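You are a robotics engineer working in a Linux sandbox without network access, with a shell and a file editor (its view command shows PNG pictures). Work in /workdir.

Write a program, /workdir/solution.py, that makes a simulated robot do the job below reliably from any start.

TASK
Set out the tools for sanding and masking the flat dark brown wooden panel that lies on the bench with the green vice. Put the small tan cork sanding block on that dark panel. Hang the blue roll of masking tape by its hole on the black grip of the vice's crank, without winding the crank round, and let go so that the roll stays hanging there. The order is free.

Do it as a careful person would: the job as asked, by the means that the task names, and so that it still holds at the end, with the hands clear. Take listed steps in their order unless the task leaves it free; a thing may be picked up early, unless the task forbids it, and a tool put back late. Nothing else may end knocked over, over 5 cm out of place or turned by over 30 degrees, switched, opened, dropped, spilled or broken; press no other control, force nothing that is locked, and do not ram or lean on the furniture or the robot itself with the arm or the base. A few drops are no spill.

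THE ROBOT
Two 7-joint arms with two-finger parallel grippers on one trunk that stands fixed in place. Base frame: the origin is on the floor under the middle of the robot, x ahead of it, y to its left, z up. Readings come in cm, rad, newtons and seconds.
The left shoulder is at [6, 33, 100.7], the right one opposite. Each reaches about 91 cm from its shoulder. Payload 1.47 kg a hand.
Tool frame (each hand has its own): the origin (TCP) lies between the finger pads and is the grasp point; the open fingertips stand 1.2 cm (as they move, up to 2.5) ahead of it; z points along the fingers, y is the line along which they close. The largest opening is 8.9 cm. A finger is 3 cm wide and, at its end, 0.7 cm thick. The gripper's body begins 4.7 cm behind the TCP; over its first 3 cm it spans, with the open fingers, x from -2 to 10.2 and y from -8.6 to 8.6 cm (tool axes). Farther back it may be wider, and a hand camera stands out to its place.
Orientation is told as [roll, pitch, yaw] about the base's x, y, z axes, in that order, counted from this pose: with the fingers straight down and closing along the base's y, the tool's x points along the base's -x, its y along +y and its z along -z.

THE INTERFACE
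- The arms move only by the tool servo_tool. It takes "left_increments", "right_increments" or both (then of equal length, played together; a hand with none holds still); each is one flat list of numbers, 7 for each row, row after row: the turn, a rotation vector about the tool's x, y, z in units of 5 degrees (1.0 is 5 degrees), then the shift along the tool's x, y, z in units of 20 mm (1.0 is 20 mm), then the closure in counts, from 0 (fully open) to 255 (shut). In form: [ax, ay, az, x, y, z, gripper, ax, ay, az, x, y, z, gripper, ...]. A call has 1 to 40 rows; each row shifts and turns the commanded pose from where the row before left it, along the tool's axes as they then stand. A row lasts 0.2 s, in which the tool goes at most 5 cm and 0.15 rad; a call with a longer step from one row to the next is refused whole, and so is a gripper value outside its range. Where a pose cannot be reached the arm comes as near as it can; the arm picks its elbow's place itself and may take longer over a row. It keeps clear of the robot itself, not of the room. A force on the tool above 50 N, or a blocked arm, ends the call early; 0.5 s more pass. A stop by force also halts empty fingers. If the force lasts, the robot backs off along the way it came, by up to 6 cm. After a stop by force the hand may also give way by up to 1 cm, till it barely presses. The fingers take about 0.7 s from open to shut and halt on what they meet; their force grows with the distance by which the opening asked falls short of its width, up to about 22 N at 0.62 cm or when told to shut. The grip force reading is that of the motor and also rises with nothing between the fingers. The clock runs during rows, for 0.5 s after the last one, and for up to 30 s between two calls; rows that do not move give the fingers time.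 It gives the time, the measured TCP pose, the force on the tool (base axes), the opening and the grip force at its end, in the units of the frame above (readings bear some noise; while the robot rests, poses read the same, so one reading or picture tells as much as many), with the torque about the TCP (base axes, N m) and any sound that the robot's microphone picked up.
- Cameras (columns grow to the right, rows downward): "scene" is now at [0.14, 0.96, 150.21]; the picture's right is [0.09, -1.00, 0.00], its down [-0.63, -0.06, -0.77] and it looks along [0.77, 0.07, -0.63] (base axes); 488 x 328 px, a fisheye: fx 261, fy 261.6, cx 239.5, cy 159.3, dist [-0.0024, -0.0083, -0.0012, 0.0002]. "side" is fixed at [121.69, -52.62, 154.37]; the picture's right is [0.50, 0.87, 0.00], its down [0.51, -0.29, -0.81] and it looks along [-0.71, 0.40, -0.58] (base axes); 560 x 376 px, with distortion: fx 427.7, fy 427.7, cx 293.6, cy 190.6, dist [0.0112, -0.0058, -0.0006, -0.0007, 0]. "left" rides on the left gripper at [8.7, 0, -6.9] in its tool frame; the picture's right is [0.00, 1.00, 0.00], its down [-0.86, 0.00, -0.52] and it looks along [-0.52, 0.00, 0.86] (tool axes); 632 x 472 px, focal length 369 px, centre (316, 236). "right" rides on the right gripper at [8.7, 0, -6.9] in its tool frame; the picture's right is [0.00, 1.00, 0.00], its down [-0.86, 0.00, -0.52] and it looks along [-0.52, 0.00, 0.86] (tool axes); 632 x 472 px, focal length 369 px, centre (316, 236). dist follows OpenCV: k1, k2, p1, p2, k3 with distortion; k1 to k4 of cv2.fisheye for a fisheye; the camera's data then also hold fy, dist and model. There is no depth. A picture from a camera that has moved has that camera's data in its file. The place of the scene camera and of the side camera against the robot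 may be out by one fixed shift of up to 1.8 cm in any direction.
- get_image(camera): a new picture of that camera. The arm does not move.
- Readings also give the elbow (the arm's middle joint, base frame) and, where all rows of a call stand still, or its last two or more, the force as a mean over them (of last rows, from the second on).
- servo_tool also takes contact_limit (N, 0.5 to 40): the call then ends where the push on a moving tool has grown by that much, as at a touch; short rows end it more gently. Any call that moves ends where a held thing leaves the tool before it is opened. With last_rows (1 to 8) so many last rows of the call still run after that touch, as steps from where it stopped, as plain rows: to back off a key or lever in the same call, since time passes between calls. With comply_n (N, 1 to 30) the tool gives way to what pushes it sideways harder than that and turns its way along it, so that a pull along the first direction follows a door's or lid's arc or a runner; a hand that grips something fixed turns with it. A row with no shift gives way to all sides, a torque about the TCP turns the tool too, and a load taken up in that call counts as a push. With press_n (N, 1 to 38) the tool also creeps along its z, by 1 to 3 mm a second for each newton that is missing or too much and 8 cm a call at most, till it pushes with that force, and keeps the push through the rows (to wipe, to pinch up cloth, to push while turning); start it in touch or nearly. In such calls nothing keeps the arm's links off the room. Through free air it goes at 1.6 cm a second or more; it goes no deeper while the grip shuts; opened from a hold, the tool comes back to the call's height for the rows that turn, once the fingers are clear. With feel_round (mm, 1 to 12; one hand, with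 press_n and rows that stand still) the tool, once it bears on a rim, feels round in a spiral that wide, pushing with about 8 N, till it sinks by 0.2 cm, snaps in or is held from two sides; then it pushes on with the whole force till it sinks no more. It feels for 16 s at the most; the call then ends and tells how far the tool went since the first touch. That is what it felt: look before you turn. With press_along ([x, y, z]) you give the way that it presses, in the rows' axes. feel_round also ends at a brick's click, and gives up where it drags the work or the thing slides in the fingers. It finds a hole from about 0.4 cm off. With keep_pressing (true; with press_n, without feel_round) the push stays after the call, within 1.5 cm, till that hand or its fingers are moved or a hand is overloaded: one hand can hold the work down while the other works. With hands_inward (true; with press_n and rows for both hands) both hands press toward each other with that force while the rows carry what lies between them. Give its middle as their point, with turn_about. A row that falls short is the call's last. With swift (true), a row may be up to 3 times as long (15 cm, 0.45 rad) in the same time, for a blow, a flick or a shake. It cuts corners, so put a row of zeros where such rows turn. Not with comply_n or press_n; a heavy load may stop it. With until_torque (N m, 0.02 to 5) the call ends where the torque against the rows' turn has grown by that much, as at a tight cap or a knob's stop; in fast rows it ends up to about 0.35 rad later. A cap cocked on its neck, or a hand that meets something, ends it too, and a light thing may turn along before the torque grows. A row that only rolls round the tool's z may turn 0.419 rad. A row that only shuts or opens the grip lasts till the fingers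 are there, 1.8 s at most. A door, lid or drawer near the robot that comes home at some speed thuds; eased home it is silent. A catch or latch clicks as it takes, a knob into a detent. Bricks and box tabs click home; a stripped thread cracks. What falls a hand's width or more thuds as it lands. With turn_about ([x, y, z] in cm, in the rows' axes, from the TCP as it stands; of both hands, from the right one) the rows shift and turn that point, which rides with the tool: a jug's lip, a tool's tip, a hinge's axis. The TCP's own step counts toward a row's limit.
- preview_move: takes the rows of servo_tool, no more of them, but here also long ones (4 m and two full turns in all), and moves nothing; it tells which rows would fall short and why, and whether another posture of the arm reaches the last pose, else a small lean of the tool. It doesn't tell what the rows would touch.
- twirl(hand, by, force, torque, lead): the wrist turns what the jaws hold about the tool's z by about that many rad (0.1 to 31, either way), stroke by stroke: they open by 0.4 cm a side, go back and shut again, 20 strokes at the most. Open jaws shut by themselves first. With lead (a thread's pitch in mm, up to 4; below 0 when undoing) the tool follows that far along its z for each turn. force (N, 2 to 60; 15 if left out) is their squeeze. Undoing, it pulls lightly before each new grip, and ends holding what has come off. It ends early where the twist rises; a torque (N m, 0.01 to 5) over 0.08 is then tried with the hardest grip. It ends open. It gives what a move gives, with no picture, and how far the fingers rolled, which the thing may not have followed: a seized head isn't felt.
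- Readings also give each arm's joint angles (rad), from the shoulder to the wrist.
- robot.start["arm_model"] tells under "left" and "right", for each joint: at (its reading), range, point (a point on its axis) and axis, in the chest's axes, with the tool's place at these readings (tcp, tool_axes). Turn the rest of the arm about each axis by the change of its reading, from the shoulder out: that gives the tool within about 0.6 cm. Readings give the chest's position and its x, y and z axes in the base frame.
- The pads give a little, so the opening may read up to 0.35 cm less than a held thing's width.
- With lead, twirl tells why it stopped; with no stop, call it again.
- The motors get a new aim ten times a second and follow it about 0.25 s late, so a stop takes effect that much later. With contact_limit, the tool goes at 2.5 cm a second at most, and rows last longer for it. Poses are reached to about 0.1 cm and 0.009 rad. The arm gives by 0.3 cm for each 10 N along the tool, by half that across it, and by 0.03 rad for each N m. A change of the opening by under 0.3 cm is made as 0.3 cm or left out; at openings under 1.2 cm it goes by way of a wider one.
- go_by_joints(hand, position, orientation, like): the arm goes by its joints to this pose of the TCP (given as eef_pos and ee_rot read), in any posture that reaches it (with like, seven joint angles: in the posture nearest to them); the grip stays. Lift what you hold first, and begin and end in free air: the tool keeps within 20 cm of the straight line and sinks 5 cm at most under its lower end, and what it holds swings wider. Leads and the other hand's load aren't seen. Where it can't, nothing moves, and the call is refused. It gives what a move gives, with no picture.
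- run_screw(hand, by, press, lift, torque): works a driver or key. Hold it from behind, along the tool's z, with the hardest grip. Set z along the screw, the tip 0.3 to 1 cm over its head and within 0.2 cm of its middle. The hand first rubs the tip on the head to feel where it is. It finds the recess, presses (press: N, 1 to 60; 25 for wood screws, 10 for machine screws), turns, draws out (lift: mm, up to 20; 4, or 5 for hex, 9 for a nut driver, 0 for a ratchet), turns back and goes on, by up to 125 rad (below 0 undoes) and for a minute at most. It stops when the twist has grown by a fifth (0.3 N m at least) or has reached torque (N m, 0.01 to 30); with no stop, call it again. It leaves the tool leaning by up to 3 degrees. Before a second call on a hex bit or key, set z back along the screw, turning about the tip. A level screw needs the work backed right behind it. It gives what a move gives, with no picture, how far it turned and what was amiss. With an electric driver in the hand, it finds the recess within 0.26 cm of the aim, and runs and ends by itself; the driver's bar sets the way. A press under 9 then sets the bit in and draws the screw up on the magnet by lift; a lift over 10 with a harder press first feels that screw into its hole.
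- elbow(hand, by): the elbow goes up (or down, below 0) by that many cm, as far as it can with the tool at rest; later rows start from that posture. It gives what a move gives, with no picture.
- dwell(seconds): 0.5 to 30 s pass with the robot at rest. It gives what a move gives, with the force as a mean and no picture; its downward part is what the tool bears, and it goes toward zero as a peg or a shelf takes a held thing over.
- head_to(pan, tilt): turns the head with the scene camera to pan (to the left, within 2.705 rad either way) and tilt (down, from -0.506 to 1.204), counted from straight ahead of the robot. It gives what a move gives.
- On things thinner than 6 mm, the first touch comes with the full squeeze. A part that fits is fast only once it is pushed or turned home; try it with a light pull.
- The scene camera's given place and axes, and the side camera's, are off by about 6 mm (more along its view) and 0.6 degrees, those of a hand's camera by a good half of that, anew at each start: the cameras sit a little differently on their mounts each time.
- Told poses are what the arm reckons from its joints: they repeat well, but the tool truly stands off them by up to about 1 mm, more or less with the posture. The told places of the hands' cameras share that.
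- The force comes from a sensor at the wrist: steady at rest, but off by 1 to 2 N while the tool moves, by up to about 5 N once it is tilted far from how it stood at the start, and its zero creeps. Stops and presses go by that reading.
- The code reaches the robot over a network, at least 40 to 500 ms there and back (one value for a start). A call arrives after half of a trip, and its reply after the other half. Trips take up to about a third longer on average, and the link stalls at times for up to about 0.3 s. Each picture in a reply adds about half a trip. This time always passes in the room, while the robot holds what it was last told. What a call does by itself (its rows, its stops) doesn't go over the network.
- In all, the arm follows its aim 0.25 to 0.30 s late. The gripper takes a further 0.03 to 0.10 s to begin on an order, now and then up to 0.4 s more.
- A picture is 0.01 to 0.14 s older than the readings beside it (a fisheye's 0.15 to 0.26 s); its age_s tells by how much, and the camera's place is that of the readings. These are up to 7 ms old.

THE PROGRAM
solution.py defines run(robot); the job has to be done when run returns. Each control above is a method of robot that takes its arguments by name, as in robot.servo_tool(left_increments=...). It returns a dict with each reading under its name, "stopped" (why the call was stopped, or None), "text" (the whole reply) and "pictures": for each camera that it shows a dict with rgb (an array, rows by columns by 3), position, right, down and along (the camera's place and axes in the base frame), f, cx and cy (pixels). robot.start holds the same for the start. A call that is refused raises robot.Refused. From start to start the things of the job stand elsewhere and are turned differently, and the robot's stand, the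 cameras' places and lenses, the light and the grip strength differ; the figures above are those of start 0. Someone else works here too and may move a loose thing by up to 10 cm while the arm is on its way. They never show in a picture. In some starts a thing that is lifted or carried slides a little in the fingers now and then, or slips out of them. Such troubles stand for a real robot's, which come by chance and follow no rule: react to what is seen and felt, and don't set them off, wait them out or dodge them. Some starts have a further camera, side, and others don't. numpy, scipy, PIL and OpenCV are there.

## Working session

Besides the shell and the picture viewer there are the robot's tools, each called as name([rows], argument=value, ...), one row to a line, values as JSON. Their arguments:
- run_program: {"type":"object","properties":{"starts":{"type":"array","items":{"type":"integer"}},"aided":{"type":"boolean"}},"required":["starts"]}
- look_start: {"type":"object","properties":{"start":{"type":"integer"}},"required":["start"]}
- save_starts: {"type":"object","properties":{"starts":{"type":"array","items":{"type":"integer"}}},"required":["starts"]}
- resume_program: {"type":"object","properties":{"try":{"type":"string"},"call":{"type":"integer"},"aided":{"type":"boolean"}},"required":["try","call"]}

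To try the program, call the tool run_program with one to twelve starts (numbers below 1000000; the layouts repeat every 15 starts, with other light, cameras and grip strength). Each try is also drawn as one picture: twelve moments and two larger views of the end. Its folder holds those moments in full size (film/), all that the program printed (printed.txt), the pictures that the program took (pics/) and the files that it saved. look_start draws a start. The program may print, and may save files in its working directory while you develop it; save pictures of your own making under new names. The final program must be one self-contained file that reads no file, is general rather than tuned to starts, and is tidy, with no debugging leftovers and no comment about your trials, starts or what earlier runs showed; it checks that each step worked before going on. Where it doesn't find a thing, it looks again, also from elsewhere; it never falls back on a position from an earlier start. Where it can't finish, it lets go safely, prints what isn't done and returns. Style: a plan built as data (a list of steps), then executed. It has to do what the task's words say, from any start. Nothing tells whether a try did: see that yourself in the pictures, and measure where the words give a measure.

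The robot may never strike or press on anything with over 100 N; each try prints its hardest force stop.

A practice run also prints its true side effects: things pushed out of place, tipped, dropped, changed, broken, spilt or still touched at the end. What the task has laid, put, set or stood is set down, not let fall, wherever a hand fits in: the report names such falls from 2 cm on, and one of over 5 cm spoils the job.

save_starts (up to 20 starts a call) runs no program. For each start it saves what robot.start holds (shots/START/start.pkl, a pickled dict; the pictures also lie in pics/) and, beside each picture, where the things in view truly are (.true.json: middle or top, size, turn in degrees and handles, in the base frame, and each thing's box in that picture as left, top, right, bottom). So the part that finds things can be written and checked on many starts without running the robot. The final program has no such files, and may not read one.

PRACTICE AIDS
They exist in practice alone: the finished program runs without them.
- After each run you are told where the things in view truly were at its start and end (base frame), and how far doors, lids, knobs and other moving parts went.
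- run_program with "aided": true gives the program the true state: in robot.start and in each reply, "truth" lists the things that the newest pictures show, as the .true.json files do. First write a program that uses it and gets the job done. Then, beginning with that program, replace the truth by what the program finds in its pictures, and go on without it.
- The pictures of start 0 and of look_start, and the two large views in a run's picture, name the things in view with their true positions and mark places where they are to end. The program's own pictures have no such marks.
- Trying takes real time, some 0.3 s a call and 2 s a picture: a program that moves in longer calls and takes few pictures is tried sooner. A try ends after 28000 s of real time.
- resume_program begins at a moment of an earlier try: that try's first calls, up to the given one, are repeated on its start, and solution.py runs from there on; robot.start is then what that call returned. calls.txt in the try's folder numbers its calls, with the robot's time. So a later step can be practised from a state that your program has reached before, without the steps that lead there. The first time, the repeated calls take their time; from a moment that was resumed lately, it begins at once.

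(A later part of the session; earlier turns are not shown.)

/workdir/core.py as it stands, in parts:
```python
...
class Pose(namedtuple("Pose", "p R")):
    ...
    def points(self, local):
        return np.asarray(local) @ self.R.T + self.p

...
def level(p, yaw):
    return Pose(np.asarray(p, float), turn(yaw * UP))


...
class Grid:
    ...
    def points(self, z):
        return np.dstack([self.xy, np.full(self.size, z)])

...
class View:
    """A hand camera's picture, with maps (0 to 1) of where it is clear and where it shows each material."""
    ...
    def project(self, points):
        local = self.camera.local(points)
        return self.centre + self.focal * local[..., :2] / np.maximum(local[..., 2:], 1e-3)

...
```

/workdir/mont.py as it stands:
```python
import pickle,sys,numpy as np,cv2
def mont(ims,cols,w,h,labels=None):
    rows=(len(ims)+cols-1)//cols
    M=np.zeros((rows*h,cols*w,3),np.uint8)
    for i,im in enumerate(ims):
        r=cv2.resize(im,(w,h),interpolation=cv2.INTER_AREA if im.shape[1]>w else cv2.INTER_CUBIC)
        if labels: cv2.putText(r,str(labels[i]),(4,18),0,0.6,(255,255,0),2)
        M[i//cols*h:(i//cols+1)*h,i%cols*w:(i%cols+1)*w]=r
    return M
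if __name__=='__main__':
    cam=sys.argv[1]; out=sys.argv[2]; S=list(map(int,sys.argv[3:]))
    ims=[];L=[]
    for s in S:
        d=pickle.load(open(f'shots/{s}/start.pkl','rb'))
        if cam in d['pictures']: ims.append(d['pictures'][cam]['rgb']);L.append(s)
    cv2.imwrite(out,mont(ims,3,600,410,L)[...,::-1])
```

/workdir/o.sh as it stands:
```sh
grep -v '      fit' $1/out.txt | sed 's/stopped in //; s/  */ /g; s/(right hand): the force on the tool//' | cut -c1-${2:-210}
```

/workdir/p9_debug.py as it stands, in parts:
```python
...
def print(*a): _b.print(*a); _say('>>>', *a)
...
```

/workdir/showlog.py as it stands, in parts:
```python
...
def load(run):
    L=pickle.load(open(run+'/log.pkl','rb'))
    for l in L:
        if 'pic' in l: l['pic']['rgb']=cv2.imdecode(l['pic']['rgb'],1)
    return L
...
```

```bash
cd /workdir && sh o.sh runs/017_start152 190 | head -150; cat showlog.py showmaps.py
```

```text
== make_room 0.3
 move t=2.3 r p=[ 39.38 -24.34 122.03] yl=[ 3.14 -0. ] q=[ 1.38 -0.5 -0.71 1.6 -0.34 1.91 -2.52] F=[0.3, 0.0, -0.3] w=8.88 err [0.02 0.02 0.03] top 122.0
 move t=3.6 l p=[ 37.85 10.08 121.96] yl=[3.14 0. ] q=[ 0.66 -0.16 -0.03 1.48 -0.01 1.83 -2.51] F=[0.1, -0.1, -0.1] w=8.88 err [-0.02 -0.01 -0.04] top 122.0
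 swing True t=7.3 l p=[ 36.69 51.82 127.94] yl=[0.55 0.3 ] q=[-0.53 -0.43 -0.01 1.63 -0.01 1.65 0.01] F=[0.0, -0.3, -0.1] w=8.88 
== measure_grip 0.3
 swing True t=10.9 r p=[ 45.18 5.67 129.17] yl=[0.78 0.8 ] q=[ 0.79 -0.23 -0.01 1.72 -0.01 0.85 0.01] F=[-2.8, -2.2, 2.4] w=8.88 
 look 0 [('cork', [87.4, -14.3, 89.7], -67.0, 0), ('waln', [80.2, -37.7, 88.9], 87.0, 0), ('mask', [65.8, -13.9, 89.2], 20.0, 0)]
 survey [] {}
 swing True t=13.5 r p=[ 50.26 7.25 121.28] yl=[0.14 0.85] q=[-0.13 -0.06 1. 1.7 -0.64 0.9 1. ] F=[-3.4, -3.9, 2.6] w=8.88 
 look 1 [('cork', [87.4, -14.3, 89.7], -67.0, 0), ('waln', [80.2, -37.7, 88.9], 87.0, 0), ('mask', [65.8, -13.9, 89.2], 20.0, 0)]
 swing True t=15.8 r p=[ 51.68 7.39 114.17] yl=[0.14 0.9 ] q=[ 0.28 -0.01 0.57 1.88 -0.87 0.73 1.23] F=[-3.8, -3.8, 2.9] w=8.88 
 look 2 [('cork', [87.4, -14.3, 89.7], -67.0, 0), ('waln', [80.2, -37.7, 88.9], 87.0, 0), ('mask', [65.8, -13.9, 89.2], 20.0, 0)]
 move t=18.1 r p=[ 51.67 7.43 119.04] yl=[0.14 0.9 ] q=[ 0.29 -0.02 0.58 1.76 -0.78 0.81 1.11] F=[-3.5, -4.0, 2.8] w=8.88 err [-0.01 0.04 0.04] top 119.0
 swing True t=19.6 r p=[ 46.8 6.8 118.76] yl=[0.42 0.7 ] q=[ 0.33 -0.16 0.48 1.85 -0.27 0.8 0.54] F=[-2.7, -2.3, 2.0] w=8.88 
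 look 3 [('cork', [87.4, -14.3, 89.7], -67.0, 0), ('waln', [80.2, -37.7, 88.9], 87.0, 0), ('mask', [65.8, -13.9, 89.2], 20.0, 0)]
== locate panel 1.7
 swing True t=21.6 r p=[ 45.09 5.63 129.23] yl=[0.78 0.8 ] q=[ 0.75 -0.23 0.03 1.72 0.01 0.85 -0.01] F=[-3.4, -2.0, 2.6] w=8.88 
 look 4 [('cork', [87.4, -14.3, 89.7], -67.0, 0), ('waln', [80.2, -37.7, 88.9], 87.0, 0), ('mask', [65.8, -13.9, 89.2], 20.0, 0)]
 survey [] {'grip': (([ 49.13, 9.79, 100. ]), -2)}
 swing True t=24.4 r p=[ 58.93 -17.67 129.12] yl=[0.28 0.8 ] q=[ 0.28 -0.23 0. 1.72 0. 0.84 -0. ] F=[-3.2, -3.1, 2.2] w=8.88 
 look 5 [('cork', [87.4, -14.3, 89.7], -67.0, 0), ('waln', [80.2, -37.7, 88.9], 87.0, 0), ('mask', [65.8, -13.9, 89.2], 20.0, 0)]
 survey ['panel', 'block', 'roll'] {'grip': (([ 49.13, 9.79, 100. ]), -2), 'panel': (([ 80.34, -37.58, 88.9 ]), 87), 'block': (([ 87.45, -14.18, 89.7 ]), 23), 'roll': (([ 65.77, -14.06, 89.2
 swing True t=26.3 r p=[ 72.97 -37.05 119.01] yl=[-0.06 0.65] q=[-0.05 0.22 -0.01 1.41 0.01 0.87 -0. ] F=[-2.4, -3.1, 2.5] w=8.88 
 look 6 [('cork', [87.4, -14.3, 89.7], -67.0, 0), ('waln', [80.2, -37.7, 88.9], 87.0, 0), ('mask', [65.8, -13.9, 89.2], 20.0, 0)]
 survey [] {'grip': (([ 49.13, 9.79, 100. ]), -2), 'block': (([ 87.45, -14.18, 89.7 ]), 23), 'roll': (([ 65.77, -14.06, 89.25]), 0)}
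 swing True t=29.7 r p=[ 45.31 5.65 129.08] yl=[0.78 0.8 ] q=[ 0.75 -0.22 0.02 1.71 0.01 0.85 -0.01] F=[-2.9, -2.2, 2.2] w=8.88 
 look 7 [('cork', [87.4, -14.3, 89.7], -67.0, 0), ('waln', [80.2, -37.7, 88.9], 87.0, 0), ('mask', [65.8, -13.9, 89.2], 20.0, 0)]
 survey [] {'grip': (([ 49.13, 9.79, 100. ]), -2), 'block': (([ 87.45, -14.18, 89.7 ]), 23), 'roll': (([ 65.77, -14.06, 89.25]), 0)}
 swing True t=31.6 r p=[ 59.05 -18.12 129.1 ] yl=[0.28 0.8 ] q=[ 0.28 -0.22 -0. 1.72 0.01 0.85 -0.01] F=[-3.4, -3.3, 2.3] w=8.88 
 look 8 [('cork', [87.4, -14.3, 89.7], -67.0, 0), ('waln', [80.2, -37.7, 88.9], 87.0, 0), ('mask', [65.8, -13.9, 89.2], 20.0, 0)]
 survey ['panel', 'block', 'roll'] {'grip': (([ 49.13, 9.79, 100. ]), -2), 'block': (([ 87.5 , -14.16, 89.7 ]), 23), 'roll': (([ 65.8 , -14.06, 89.25]), 0), 'panel': (([ 80.42, -37.58, 88.9 
 swing True t=33.5 r p=[ 73.25 -37.37 118.92] yl=[-0.06 0.64] q=[-0.05 0.23 -0.01 1.38 0.01 0.88 -0. ] F=[-2.5, -3.5, 1.8] w=8.88 
 look 9 [('cork', [87.4, -14.3, 89.7], -67.0, 0), ('waln', [80.2, -37.7, 88.9], 87.0, 0), ('mask', [65.8, -13.9, 89.2], 20.0, 0)]
 survey [] {'grip': (([ 49.13, 9.79, 100. ]), -2), 'block': (([ 87.5 , -14.16, 89.7 ]), 23), 'roll': (([ 65.8 , -14.06, 89.25]), 0)}
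 swing True t=36.0 r p=[ 45.21 5.63 129.14] yl=[0.78 0.8 ] q=[ 0.75 -0.23 0.02 1.72 0.01 0.85 -0.01] F=[-2.8, -2.2, 2.0] w=8.88 
 look 10 [('cork', [87.4, -14.3, 89.7], -67.0, 0), ('waln', [80.2, -37.7, 88.9], 87.0, 0), ('mask', [65.8, -13.9, 89.2], 20.0, 0)]
 survey ['block'] {'grip': (([ 49.13, 9.79, 100. ]), -2), 'block': (([ 87.41, -13.87, 89.7 ]), 23), 'roll': (([ 65.8 , -14.06, 89.25]), 0)}
 swing True t=38.8 r p=[ 58.97 -17.78 129.1 ] yl=[0.28 0.8 ] q=[ 0.26 -0.22 0.01 1.71 0.01 0.86 -0. ] F=[-3.2, -3.3, 2.3] w=8.88 
 look 11 [('cork', [87.4, -14.3, 89.7], -67.0, 0), ('waln', [80.2, -37.7, 88.9], 87.0, 0), ('mask', [65.8, -13.9, 89.2], 20.0, 0)]
 survey ['block', 'roll'] {'grip': (([ 49.13, 9.79, 100. ]), -2), 'block': (([ 87.44, -14.2 , 89.7 ]), 23), 'roll': (([ 65.74, -14.03, 89.25]), 0)}
 swing True t=40.9 r p=[ 59.7 -45.1 129.16] yl=[-0.22 0.8 ] q=[-0.21 -0.23 -0.01 1.72 -0. 0.85 0. ] F=[-2.9, -3.9, 2.3] w=8.88 
 look 12 [('cork', [87.4, -14.3, 89.7], -67.0, 0), ('waln', [80.2, -37.7, 88.9], 87.0, 0), ('mask', [65.8, -13.9, 89.2], 20.0, 0)]
 survey ['roll'] {'grip': (([ 49.13, 9.79, 100. ]), -2), 'block': (([ 87.44, -14.2 , 89.7 ]), 23), 'roll': (([ 65.64, -13.97, 89.25]), 0)}
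 swing True t=45.3 r p=[ 41.01 -30.16 129.17] yl=[0.08 0.8 ] q=[-1.36 -0.58 0.55 1.55 -2.27 -1.46 2.46] F=[-3.1, -3.6, 2.4] w=8.88 
 look 13 [('cork', [87.4, -14.3, 89.7], -67.0, 0), ('waln', [80.2, -37.7, 88.9], 87.0, 0), ('mask', [65.8, -13.9, 89.2], 20.0, 0)]
 survey ['roll'] {'grip': (([ 49.13, 9.79, 100. ]), -2), 'block': (([ 87.44, -14.2 , 89.7 ]), 23), 'roll': (([ 65.64, -13.91, 89.25]), 0)}
 swing False t=45.3 r p=[ 41.01 -30.16 129.17] yl=[0.08 0.8 ] q=[-1.36 -0.58 0.55 1.55 -2.27 -1.46 2.46] F=[-3.1, -3.6, 2.4] w=8.88 
 move t=49.7 r p=[ 33.26 -11.1 129.25] yl=[0.67 0.8 ] q=[-0.84 -0.61 0.56 1.56 -2.21 -1.51 2.42] F=[-3.0, -2.6, 2.2] w=8.88 err [-0.02 -0.1 0.11] top 129.2
 look 14 [('cork', [87.4, -14.3, 89.7], -67.0, 0), ('waln', [80.2, -37.7, 88.9], 87.0, 0), ('mask', [65.8, -13.9, 89.2], 20.0, 0)]
 survey ['block', 'roll'] {'grip': (([ 49.13, 9.79, 100. ]), -2), 'block': (([ 87.56, -14.07, 89.7 ]), 23), 'roll': (([ 65.95, -13.81, 89.25]), 0)}
 swing True t=54.1 r p=[ 69.08 -0.28 127.45] yl=[0.48 0.9 ] q=[ 0.46 0.28 0.02 1.25 -0.01 0.71 0. ] F=[-3.3, -3.2, 3.0] w=8.88 
 look 15 [('cork', [87.4, -14.3, 89.7], -67.0, 0), ('waln', [80.2, -37.7, 88.9], 87.0, 0), ('mask', [65.8, -13.9, 89.2], 20.0, 0)]
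 survey ['block', 'roll'] {'grip': (([ 49.13, 9.79, 100. ]), -2), 'block': (([ 87.68, -14.17, 89.7 ]), 21), 'roll': (([ 66.16, -14. , 89.25]), 0)}
 swing True t=56.0 r p=[ 76.97 -34.73 127.51] yl=[-0.02 0.9 ] q=[-0.01 0.28 -0.02 1.24 0.01 0.73 -0.01] F=[-3.4, -3.7, 2.9] w=8.88 
 look 16 [('cork', [87.4, -14.3, 89.7], -67.0, 0), ('waln', [80.2, -37.7, 88.9], 87.0, 0), ('mask', [65.8, -13.9, 89.2], 20.0, 0)]
 survey [] {'grip': (([ 49.13, 9.79, 100. ]), -2), 'block': (([ 87.68, -14.17, 89.7 ]), 21), 'roll': (([ 66.16, -14. , 89.25]), 0)}
 swing True t=59.0 r p=[ 46.81 -62.08 129.16] yl=[-0.62 0.8 ] q=[-0.6 -0.39 -0.02 1.86 -0.01 0.87 0. ] F=[-2.3, -3.8, 2.1] w=8.88 
 look 17 [('cork', [87.4, -14.3, 89.7], -67.0, 0), ('waln', [80.2, -37.7, 88.9], 87.0, 0), ('mask', [65.8, -13.9, 89.2], 20.0, 0)]
 survey [] {'grip': (([ 49.13, 9.79, 100. ]), -2), 'block': (([ 87.68, -14.17, 89.7 ]), 21), 'roll': (([ 66.16, -14. , 89.25]), 0)}
>>> While trying to put the cork block on the dark panel: the panel is nowhere to be seen
== measure_grip 6.6
== locate roll 6.6
 swing True t=62.2 r p=[ 59.23 -16.36 119.01] yl=[0.31 0.65] q=[ 0.28 -0.18 0.02 1.87 0.01 0.81 -0.01] F=[-2.4, -2.9, 1.9] w=8.88 
 look 18 [('cork', [87.4, -14.3, 89.7], -67.0, 0), ('waln', [80.2, -37.7, 88.9], 87.0, 0), ('mask', [65.8, -13.9, 89.2], 20.0, 0)]
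 survey ['block', 'roll'] {'grip': (([ 49.13, 9.79, 100. ]), -2), 'block': (([ 87.3 , -14.17, 89.7 ]), 23), 'roll': (([ 65.75, -13.97, 89.25]), 0)}
== choose_arm roll 6.9
== pick_up roll 6.9
 grasp right 0.0 [ 66.55 -18.48 90.8 ] [0.17 0. ] 4.6 [ 0. -4.57 1.55]
 grip 4.6 4.56
 move t=67.9 r p=[ 66.45 -18.41 100.78] yl=[0.17 0. ] q=[0.24 0.54 0. 1.19 0. 1.41 0.07] F=[-0.1, 0.3, 0.2] w=4.56 err [-0.1 0.07 -0.02] top 119.0
 look 20 [('cork', [87.4, -14.3, 89.7], -67.0, 0), ('waln', [80.2, -37.7, 88.9], 87.0, 0), ('mask', [65.8, -13.9, 89.2], 20.0, 0)]
 move t=69.6 r p=[ 66.73 -18.46 94.56] yl=[0.17 0. ] q=[ 0.23 0.56 0. 1.34 -0. 1.25 0.07] F=[0.3, -0.2, 0.0] w=4.56 err [ 0.05 -0.04 -0.04] top 94.6
 look 21 [('cork', [87.4, -14.3, 89.7], -67.0, 0), ('waln', [80.2, -37.7, 88.9], 87.0, 0), ('mask', [68.2, -6.5, 89.2], 21.0, 0)]
>>> While trying to hang the roll of tape on the crank's grip: the roll has moved
 move t=71.5 r p=[ 66.73 -18.46 102.57] yl=[0.17 0. ] q=[ 0.23 0.56 0.01 1.11 -0. 1.48 0.07] F=[0.1, 0.0, 0.0] w=4.56 err [0. 0. 0.01] top 102.6
== measure_grip 7.1
== locate roll 7.1
 move t=74.3 r p=[ 59.43 -20.23 118.96] yl=[0.17 0. ] q=[ 0.23 0.47 0.01 0.75 -0. 1.92 0.07] F=[0.0, 0.0, -0.1] w=4.56 err [-0.01 -0.02 -0.04] top 119.0
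 swing True t=76.4 r p=[ 61.3 -9.54 118.9 ] yl=[0.4 0.65] q=[ 0.31 -0.04 0.09 1.72 0. 0.81 0. ] F=[-2.6, -2.6, 1.7] w=4.56 
 grip 8.88 8.88
 look 22 [('cork', [87.4, -14.3, 89.7], -67.0, 0), ('waln', [80.2, -37.7, 88.9], 87.0, 0), ('mask', [68.2, -6.5, 89.2], 21.0, 0)]
 survey ['panel', 'block', 'roll'] {'grip': (([ 49.13, 9.79, 100. ]), -2), 'block': (([ 87.33, -14.18, 89.7 ]), 23), 'roll': (([68.12, -6.57, 89.25]), 0), 'panel': (([ 80.29, -38.25, 88.9 ])
== choose_arm roll 7.4
== pick_up roll 7.5
 grasp right 0.0 [ 69.68 -10.87 90.8 ] [0.35 0. ] 4.6 [ 0. -4.57 1.55]
 grip 4.6 4.6
 move t=82.6 r p=[ 68.78 -11.23 100.85] yl=[0.35 0.01] q=[ 0.34 0.79 -0.01 0.78 0.01 1.57 -0.02] F=[0.0, 0.2, -0.3] w=4.6 err [ 0.04 -0.03 0.05] top 118.9
 look 24 [('cork', [87.4, -14.3, 89.7], -67.0, 0), ('waln', [80.2, -37.7, 88.9], 87.0, 0), ('mask', [68.2, -6.5, 89.2], 21.0, 0)]
 move t=84.4 r p=[ 69.76 -10.69 94.6 ] yl=[0.35 0. ] q=[ 0.34 0.81 -0.01 0.91 0.01 1.42 -0.01] F=[0.3, 0.1, -0.3] w=4.6 err [-0.03 0.09 0. ] top 94.6
 look 25 [('cork', [87.4, -14.3, 89.7], -67.0, 0), ('waln', [80.2, -37.7, 88.9], 87.0, 0), ('mask', [68.2, -6.5, 89.2], 21.0, 0)]
 move t=85.7 r p=[ 69.86 -10.84 94.26] yl=[0.35 0. ] q=[ 0.34 0.82 -0.01 0.92 0.01 1.41 -0.02] F=[0.1, -0.2, 0.1] w=4.6 err [ 0.02 -0.02 -0.04] top 94.3
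 move t=87.8 r p=[ 69.85 -10.83 90.89] yl=[ 0.35 -0. ] q=[ 0.34 0.82 -0.01 1.01 0.01 1.31 -0.02] F=[-0.1, 0.0, -0.1] w=4.6 err [ 0.01 -0.01 0.09] top 90.8
 grip 0 2.04
 move t=90.6 r p=[ 69.91 -10.86 93.36] yl=[ 0.35 -0. ] q=[ 0.34 0.82 -0.01 0.94 0.01 1.38 -0.02] F=[0.3, 0.1, -1.2] w=2.04 err [ 0.07 -0.03 -0.03] top 93.4
 look 26 [('cork', [87.4, -14.3, 89.7], -67.0, 0), ('waln', [80.2, -37.7, 88.9], 87.0, 0), ('mask', [68.3, -6.6, 91.7], 20.0, 0)]
 hold [ 0.17 -4.42 1.44] tilt 0.0
== carry_to_grip 7.7
 move t=95.7 r p=[39.41 -1.67 99.71] yl=[-0.04 0.87] q=[ 0.49 -0.34 0.47 2.49 -0.99 0.69 1.74] F=[-3.4, -3.9, 1.5] w=2.04 err [-0.02 0.07 0.02] top 99.7
 elbow t=96.6 r p=[39.44 -1.56 99.68] yl=[-0.04 0.87] q=[ 0.49 -0.33 0.48 2.49 -0.99 0.69 1.74] F=[-3.4, -3.8, 1.7] w=2.04 
 move t=99.7 r p=[39.96 5.54 98.69] yl=[-0.05 1.58] q=[ 0.55 0.26 0.81 2.35 -1.83 1.62 2.51] F=[-5.8, -6.1, 4.2] w=2.04 err [-0.05 0. -0.03] top 98.7
 look 27 [('cork', [87.4, -14.3, 89.7], -67.0, 0), ('waln', [80.2, -37.7, 88.9], 87.0, 0), ('mask', [41.8, 10.1, 98.7], -150.0, 90)]
 hold [ 0.11 -4.4 1.46] tilt -0.0
 move t=101.0 r p=[39.97 5.5 98.77] yl=[-0.03 1.57] q=[ 0.54 0.25 0.81 2.36 -1.83 1.6 2.51] F=[-5.6, -6.0, 4.1] w=2.04 err [-0.01 -0.06 -0.03] top 98.8
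== hang_on_grip 7.9
 move t=105.0 r p=[47.15 5.21 98.8 ] yl=[-0.05 1.57] q=[ 0.46 0.3 0.72 2.28 -1.98 1.5 2.48] F=[-6.4, -7.2, 4.1] w=2.04 row 5  changed by as much as was asked; the err [-0.12 -0.05 0. ] top 9
 move t=106.0 r p=[47.15 5.24 98.76] yl=[-0.04 1.57] q=[ 0.46 0.3 0.72 2.28 -1.99 1.5 2.49] F=[-7.4, -6.3, 4.2] w=2.04 err [-0.12 -0.02 -0.04] top 98.8
 look 28 [('cork', [87.4, -14.3, 89.7], -67.0, 0), ('waln', [80.2, -37.7, 88.9], 87.0, 0), ('mask', [49.0, 9.8, 98.7], -83.0, 90)]
 hold [ 0.09 -4.41 1.46] tilt -0.0
 move t=107.3 r p=[47.19 5.19 98.76] yl=[-0.04 1.57] q=[ 0.46 0.3 0.72 2.28 -1.99 1.5 2.49] F=[-7.9, -9.0, 5.1] w=2.04 row 2  changed by as much as was asked; the err [-0.1 -0.26 2.49] top 9
 move t=108.4 r p=[47.2 5.22 98.67] yl=[-0.05 1.57] q=[ 0.46 0.31 0.72 2.28 -1.99 1.5 2.49] F=[-6.1, -7.4, 3.3] w=2.04 row 2  changed by as much as was asked; the err [-0.09 -0.23 2.4 ] top 
 grip 0 2.04
 move t=111.9 r p=[39.98 5.65 98.92] yl=[-0.04 1.57] q=[ 0.55 0.24 0.8 2.35 -1.83 1.6 2.51] F=[-5.7, -6.0, 4.4] w=2.04 err [-0.01 0.1 0.1 ] top 98.8
>>> While trying to hang the roll of tape on the crank's grip: the grip does not bear the roll where it should
 grip 0 2.04
 move t=120.4 r p=[ 68.4 -16.57 93.09] yl=[ 0.34 -0.01] q=[ 0.27 0.66 -0.01 1.21 0.01 1.28 -0.08] F=[0.0, 0.0, -0.9] w=2.04 err [ 0.02 -0. -0.11] top 109.4
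 look 29 [('cork', [87.4, -14.3, 89.7], -67.0, 0), ('waln', [80.2, -37.7, 88.9], 87.0, 0), ('mask', [66.9, -12.2, 91.4], 19.0, 1)]
 hold [ 0.17 -4.42 1.47] tilt 0.0
 move t=121.8 r p=[ 68.3 -16.55 92.65] yl=[ 0.33 -0.01] q=[ 0.26 0.66 -0.01 1.23 0.01 1.26 -0.08] F=[0.0, 0.3, -1.4] w=2.04 err [ 0.01 0.05 -0.06] top 92.7
 move t=123.7 r p=[ 68.37 -16.53 90.89] yl=[0.33 0. ] q=[ 0.26 0.66 -0.01 1.28 0.01 1.2 -0.08] F=[-0.4, 0.1, -0.1] w=2.04 row 6  changed by as much as was asked; the err [0.08 0.07 1.18] top
 grip 4.0 4.0
 move t=126.5 r p=[ 68.34 -16.54 98.95] yl=[0.33 0.01] q=[ 0.26 0.64 -0.01 1.08 0.01 1.42 -0.07] F=[-0.1, -0.1, -0.1] w=4.0 err [-0.03 -0.01 0.06] top 98.9
== measure_grip 8.6
== locate roll 8.6
 move t=129.6 r p=[ 59.1 -19.03 118.99] yl=[0.33 0.01] q=[ 0.26 0.45 -0. 0.77 0. 1.91 -0.07] F=[0.4, -0.2, -0.2] w=4.0 err [-0.05 -0.07 -0.01] top 119.0
 swing True t=131.7 r p=[ 60.14 -14.58 119.04] yl=[0.33 0.65] q=[ 0.3 -0.13 0.03 1.82 0. 0.81 0. ] F=[-2.8, -2.4, 1.7] w=4.0 
 grip 8.88 8.88
 look 30 [('cork', [87.4, -14.3, 89.7], -67.0, 0), ('waln', [80.2, -37.7, 88.9], 87.0, 0), ('mask', [66.9, -12.2, 89.2], 18.0, 0)]
 survey ['panel', 'block', 'roll'] {'grip': (([ 49.13, 9.79, 100. ]), -2), 'block': (([ 87.35, -14.15, 89.7 ]), 23), 'panel': (([ 80.24, -38.01, 88.9 ]), 87), 'roll': (([ 66.85, -12.23, 89.2
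== choose_arm roll 8.7
== pick_up roll 8.7
 grasp right 0.0 [ 67.64 -16.74 90.8 ] [0.17 0. ] 4.6 [-0. -4.58 1.55]
 grip 4.6 4.6
 move t=137.6 r p=[ 67.63 -16.76 100.81] yl=[0.18 0. ] q=[ 0.26 0.61 0. 1.07 -0. 1.45 0.08] F=[0.1, 0.5, 0.3] w=4.6 err [-0.01 -0.02 0.01] top 119.0
 look 32 [('cork', [87.4, -14.3, 89.7], -67.0, 0), ('waln', [80.2, -37.7, 88.9], 87.0, 0), ('mask', [66.9, -12.2, 89.2], 18.0, 0)]
 move t=139.4 r p=[ 67.74 -16.65 94.53] yl=[ 0.18 -0. ] q=[ 0.26 0.62 0.01 1.24 -0. 1.29 0.08] F=[0.0, 0.1, 0.1] w=4.6 err [-0.01 0.05 -0.07] top 94.6
 look 33 [('cork', [87.4, -14.3, 89.7], -67.0, 0), ('waln', [80.2, -37.7, 88.9], 87.0, 0), ('mask', [66.9, -12.2, 89.2], 18.0, 0)]
 move t=140.7 r p=[ 67.76 -16.76 94.32] yl=[ 0.18 -0. ] q=[ 0.25 0.62 0.01 1.24 -0. 1.28 0.08] F=[0.1, 0.3, 0.0] w=4.6 err [-0.01 -0.04 0.02] top 94.3
 move t=142.8 r p=[ 67.8 -16.72 90.83] yl=[0.18 0. ] q=[ 0.25 0.63 0.01 1.32 -0.01 1.18 0.08] F=[0.0, 0.0, -0.2] w=4.6 err [0.03 0. 0.03] top 90.8
 grip 0 2.0
 move t=145.6 r p=[ 67.81 -16.71 93.3 ] yl=[0.18 0. ] q=[ 0.26 0.62 0.01 1.27 -0.01 1.24 0.09] F=[-0.1, 0.2, -1.2] w=2.0 err [ 0. 0.02 -0.04] top 93.3
 look 34 [('cork', [87.4, -14.3, 89.7], -67.0, 0), ('waln', [80.2, -37.7, 88.9], 87.0, 0), ('mask', [67.1, -12.2, 91.7], 16.0, 0)]
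 hold [ 0.3 -4.41 1.41] tilt 0.01
== carry_to_grip 9.0
 move t=150.7 r p=[39.39 -1.47 99.59] yl=[-0.04 0.88] q=[ 0.38 -0.35 0.58 2.49 -0.96 0.67 1.72] F=[-3.7, -3.8, 1.4] w=2.0 err [0.03 0.26 0.03] top 99.6
 elbow t=152.0 r p=[39.44 -1.57 99.58] yl=[-0.04 0.88] q=[ 0.74 -0.29 0.26 2.48 -1.08 0.77 1.8 ] F=[-3.6, -3.9, 1.6] w=2.0 
 move t=154.8 r p=[40.03 5.59 98.63] yl=[-0.04 1.58] q=[ 0.82 0.22 0.52 2.35 -1.8 1.55 2.54] F=[-5.6, -5.5, 4.5] w=2.0 err [-0.01 0.04 0.05] top 98.6
 look 35 [('cork', [87.4, -14.3, 89.7], -67.0, 0), ('waln', [80.2, -37.7, 88.9], 87.0, 0), ('mask', [41.8, 10.1, 98.8], 90.0, 90)]
 hold [ 0.26 -4.37 1.41] tilt 0.0
 move t=156.2 r p=[40.07 5.57 98.61] yl=[-0.04 1.57] q=[ 0.81 0.21 0.52 2.35 -1.79 1.54 2.52] F=[-5.5, -5.9, 4.3] w=2.0 err [ 0.04 -0.02 -0.02] top 98.6
== hang_on_grip 9.2
import pickle,sys,cv2
from mont import mont
def load(run):
    L=pickle.load(open(run+'/log.pkl','rb'))
    for l in L:
        if 'pic' in l: l['pic']['rgb']=cv2.imdecode(l['pic']['rgb'],1)
    return L
def map_image(l):
    import core, numpy as np
    m=core.BenchMap(); m.heights=np.float64(l['heights']); T={k:core.Pose(*v) for k,v in l['things'].items()}
    im=np.zeros(m.grid.size+(3,),np.uint8)
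    for h,c in((4.5,(0,160,0)),(7.5,(220,200,0)),(7.6,(70,70,70)),(18,(200,0,0))): im[np.abs(m.heights-h)<0.03]=c
    im=cv2.resize(im,None,fx=3,fy=3,interpolation=0)
    def px(P): return ((m.grid.index(P)[:,::-1]+.5)*3).astype(np.int32)
    for n,p in T.items():
        for h in (core.VICE if n=='grip' else core.SHAPES[n]).hulls: cv2.polylines(im,[cv2.convexHull(px(p.points(h)))],True,(255,255,255))
    for u in px(core.Pose(*l['hand']).points(core.hand_balls(l['opening'])[:,:3])): cv2.circle(im,tuple(map(int,u)),1,(255,0,255),-1)
    c=px(np.mean([p.p for p in T.values()],0)[None])[0]
    return np.ascontiguousarray(im[max(c[1]-240,0):c[1]+240,max(c[0]-320,0):c[0]+320][::-1,::-1])
if __name__=='__main__':
    ims,tags=[],[]
    for a in sys.argv[1:]:
        run,_,idx=a.partition(':'); L=load('runs/'+run)
        for i,l in enumerate(L):
            if (not idx) or str(i) in idx.split(',') or any(w.isalpha() and w in l['tag'] for w in idx.split(',')):
                ims.append(l['pic']['rgb'] if 'pic' in l else map_image(l)); tags.append(run[9:]+' '+l['tag'])
    n=len(ims); c=3 if n<=6 else 4 if n<=12 else 6; w=1900//c
    cv2.imwrite('v/a.png',mont(ims,c,w,int(w*.747),tags)[...,::-1])
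import sys,cv2,numpy as np
from evlog import views
from mont import mont
names=sys.argv[1].split(','); ims,tags=[],[]
for a in sys.argv[2:]:
    run,_,idx=a.partition(':')
    for i,l,arm,v in views('runs/'+run):
        if str(i) in idx.split(','):
            ims.append(l['pic']['rgb']); tags.append(run[9:]+' '+l['tag'])
            for n in names:
                m=np.uint8(255*np.dstack([v.maps[n]]*3)); m[v.maps['clear']<.5]=(80,0,80); ims.append(m); tags.append(n)
            print(run,i,v.bench_colour)
c=(len(names)+1)*2; w=1900//c
cv2.imwrite('v/a.png',mont(ims,c,w,int(w*.747),tags)[...,::-1])
```

```bash
cd /workdir && python showmaps.py walnut,black 017_start152:5,6,11,12,16,22; cat evlog.py evlog2.py
```

```text
017_start152 5 [253.53 213.95 161.22]
017_start152 6 [253.53 213.95 161.22]
017_start152 11 [253.53 213.95 161.22]
017_start152 12 [253.53 213.95 161.22]
017_start152 16 [253.53 213.95 161.22]
017_start152 22 [253.53 213.95 161.22]
import sys,glob,pickle,numpy as np,core
from core import *
from showlog import load
np.set_printoptions(precision=2,suppress=True,linewidth=200)
class R:
    start=pickle.load(open('shots/0/start.pkl','rb'))
    def get_image(s,camera): return {'pictures':{camera:s.pic}}
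def fake(l):
    p=l['pic']; C=np.column_stack([p['right'],p['down'],p['along']]); L=np.column_stack([[0,1,0],[-.857,0,-.515],[-.515,0,.857]])
    H=C@L.T; u,_,vt=np.linalg.svd(H); H=u@vt; h=l['side']
    return {h+'_eef_pos':np.array(p['position'])-H@CAMERA_PLACE,h+'_ee_rot':Rotation.from_matrix(H@STRAIGHT_DOWN).as_euler('xyz'),h+'_width':OPEN}
def views(run,tags=None):
    r=R(); arms={s:Arm(r,s) for s in('left','right')}
    for i,l in enumerate(load(run)):
        if 'pic' not in l: continue
        a=arms[l['side']]; a.reading=l['reading'] or fake(l); r.pic=l['pic']
        v=a.look()
        if tags is None or any(t in l['tag'] for t in tags): yield i,l,a,v
TN={'block':'cork sanding block','panel':'walnut top panel','roll':'masking tape'}
if __name__=='__main__':
  rows=[]
  for run in sys.argv[1:]:
    for i,l,a,v in views(run,('locate','measure_grip','check_on','choose')):
        for name,(pattern,half,height,yaws,_) in LYING.items():
            t=l['truth'].get(TN[name]); c=np.array(t['centre']) if t else np.array([999,999,0.])
            floor=BENCH_Z+(1.8 if name=='block' and abs(c[2]-91.5)<.3 else 0)
            ax=v.camera.R[:,2]; near=v.camera.p+ax*(BENCH_Z-v.camera.p[2])/ax[2]
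            for k,(score,top) in enumerate(best_matches(v,Grid(near,45+half,0.6),floor+height,pattern,half,yaws)):
                if score>0.3:
                    f=fit_outline(v,SHAPES[name],top.raised(-height/2),[2,2,0,0,0,0.2*(len(yaws)>1)])
                    d=np.linalg.norm(f.pose.p[:2]-c[:2])
                    rows.append((name,'true' if d<1.3 else 'near' if d<12 else 'false',score,f.support,f.seen,run[5:],i,np.linalg.norm(f.pose.p[:2]-v.camera.p[:2])/(v.camera.p[2]-88),d))
  pickle.dump(rows,open('v/rows.pkl','wb'))
  for name in LYING:
    for kind in('true','near','false'):
        S=[r for r in rows if r[:2]==(name,kind) and r[4]>0.45]
        S.sort(key=lambda r:(r[2]+r[3])*(1 if kind=='true' else -1))
        print(name,kind,len(S))
        for r in S[:8]: print('    sc %.2f sup %.2f seen %.2f %s %d slope %.2f d %.1f'%r[2:])
import pickle,collections
rows=pickle.load(open('v/rows.pkl','rb'))
B={}
for r in rows:
    if r[4]>0.45:
        k=(r[0],r[5],r[6])
        if k not in B or r[2]+r[3]>B[k][2]+B[k][3]: B[k]=r
for name in("panel","block"):
    for kind in("true","false"):
        S=[r for r in B.values() if r[:2]==(name,kind)]
        S.sort(key=lambda r:(r[2]+r[3])*(1 if kind=='true' else -1))
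        print(name,kind,len(S))
        for r in S[:(16 if kind=="true" else 5)]: print('    sc %.2f sup %.2f seen %.2f %s %d slope %.2f d %.1f'%r[2:])
```

View /workdir/v/a.png

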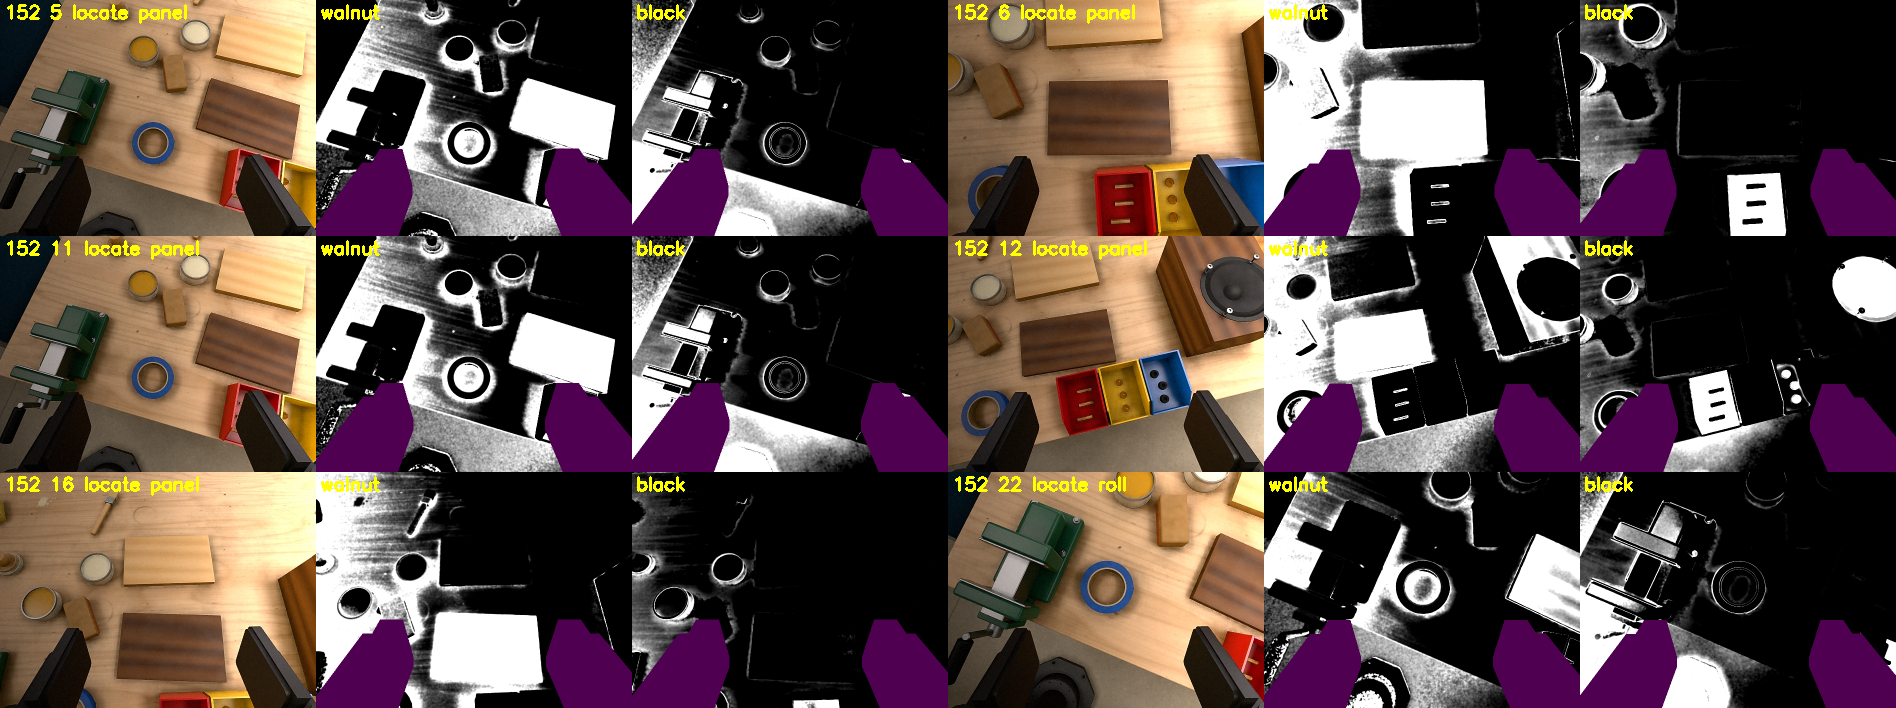

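```bash
cd /workdir && cat > evbench.py <<'E'
import sys,glob,numpy as np,cv2
from core import *
from showlog import load
np.set_printoptions(precision=0,suppress=True,linewidth=220)
for run in sys.argv[1:]:
    L=load(run); out=[]
    for i,l in enumerate(L):
        if 'pic' not in l or not any(t in l['tag'] for t in('locate','measure_grip','check_on')): continue
        rgb=cv2.GaussianBlur(l['pic']['rgb'].astype(np.float32),(0,0),1.0)
        v=View(l['pic'])
        t=l['truth'].get('walnut top panel'); pc=None
        if t:
            P=level(t['centre'],np.radians(t['yaw'])).points([[x,y,.9] for x in np.linspace(-11,11,12) for y in np.linspace(-6,6,8)])
            px=v.project(P); ok=(px[:,0]>0)&(px[:,0]<631)&(px[:,1]>0)&(px[:,1]<300)
            if ok.mean()>.5: pc=np.median(rgb[px[ok,1].astype(int),px[ok,0].astype(int)],0)
        out.append((i,v.bench_colour,pc))
    print(run)
    for o in out[:int(__import__('os').environ.get('N',30))]: print('  ',*o)
E
python evbench.py runs/017_start152; python showlog.py 017_start152:0,1,4,6,9,21
```

```text
runs/017_start152
   0 [254. 214. 161.] None
   1 [248. 195. 146.] None
   2 [242. 190. 142.] None
   3 [253. 204. 152.] None
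   4 [253. 209. 156.] None
   5 [253. 206. 145.] [115.  75.  52.]
   6 [254. 215. 162.] [87. 55. 34.]
   7 [253. 207. 155.] None
   8 [253. 206. 145.] [113.  74.  51.]
   9 [254. 215. 162.] [87. 55. 34.]
   10 [253. 203. 152.] None
   11 [253. 206. 145.] [113.  75.  51.]
   12 [227. 182. 140.] [77. 47. 28.]
   13 [253. 204. 154.] [94. 60. 39.]
   14 [248. 195. 144.] None
   15 [252. 204. 152.] None
   16 [253. 208. 157.] None
   17 [230. 184. 146.] [49. 27. 14.]
   18 [220. 170. 125.] [125.  84.  58.]
   22 [246. 192. 141.] [146. 101.  74.]
   30 [234. 181. 133.] [133.  92.  64.]
   38 [253. 205. 146.] None
   39 [253. 207. 145.] None
   40 [254. 215. 162.] [88. 56. 35.]
   41 [253. 207. 154.] None
   42 [253. 204. 143.] [120.  80.  55.]
   43 [254. 215. 162.] [88. 56. 36.]
   44 [253. 206. 153.] None
   45 [252. 199. 141.] [124.  82.  57.]
   46 [254. 211. 156.] [93. 59. 38.]
```

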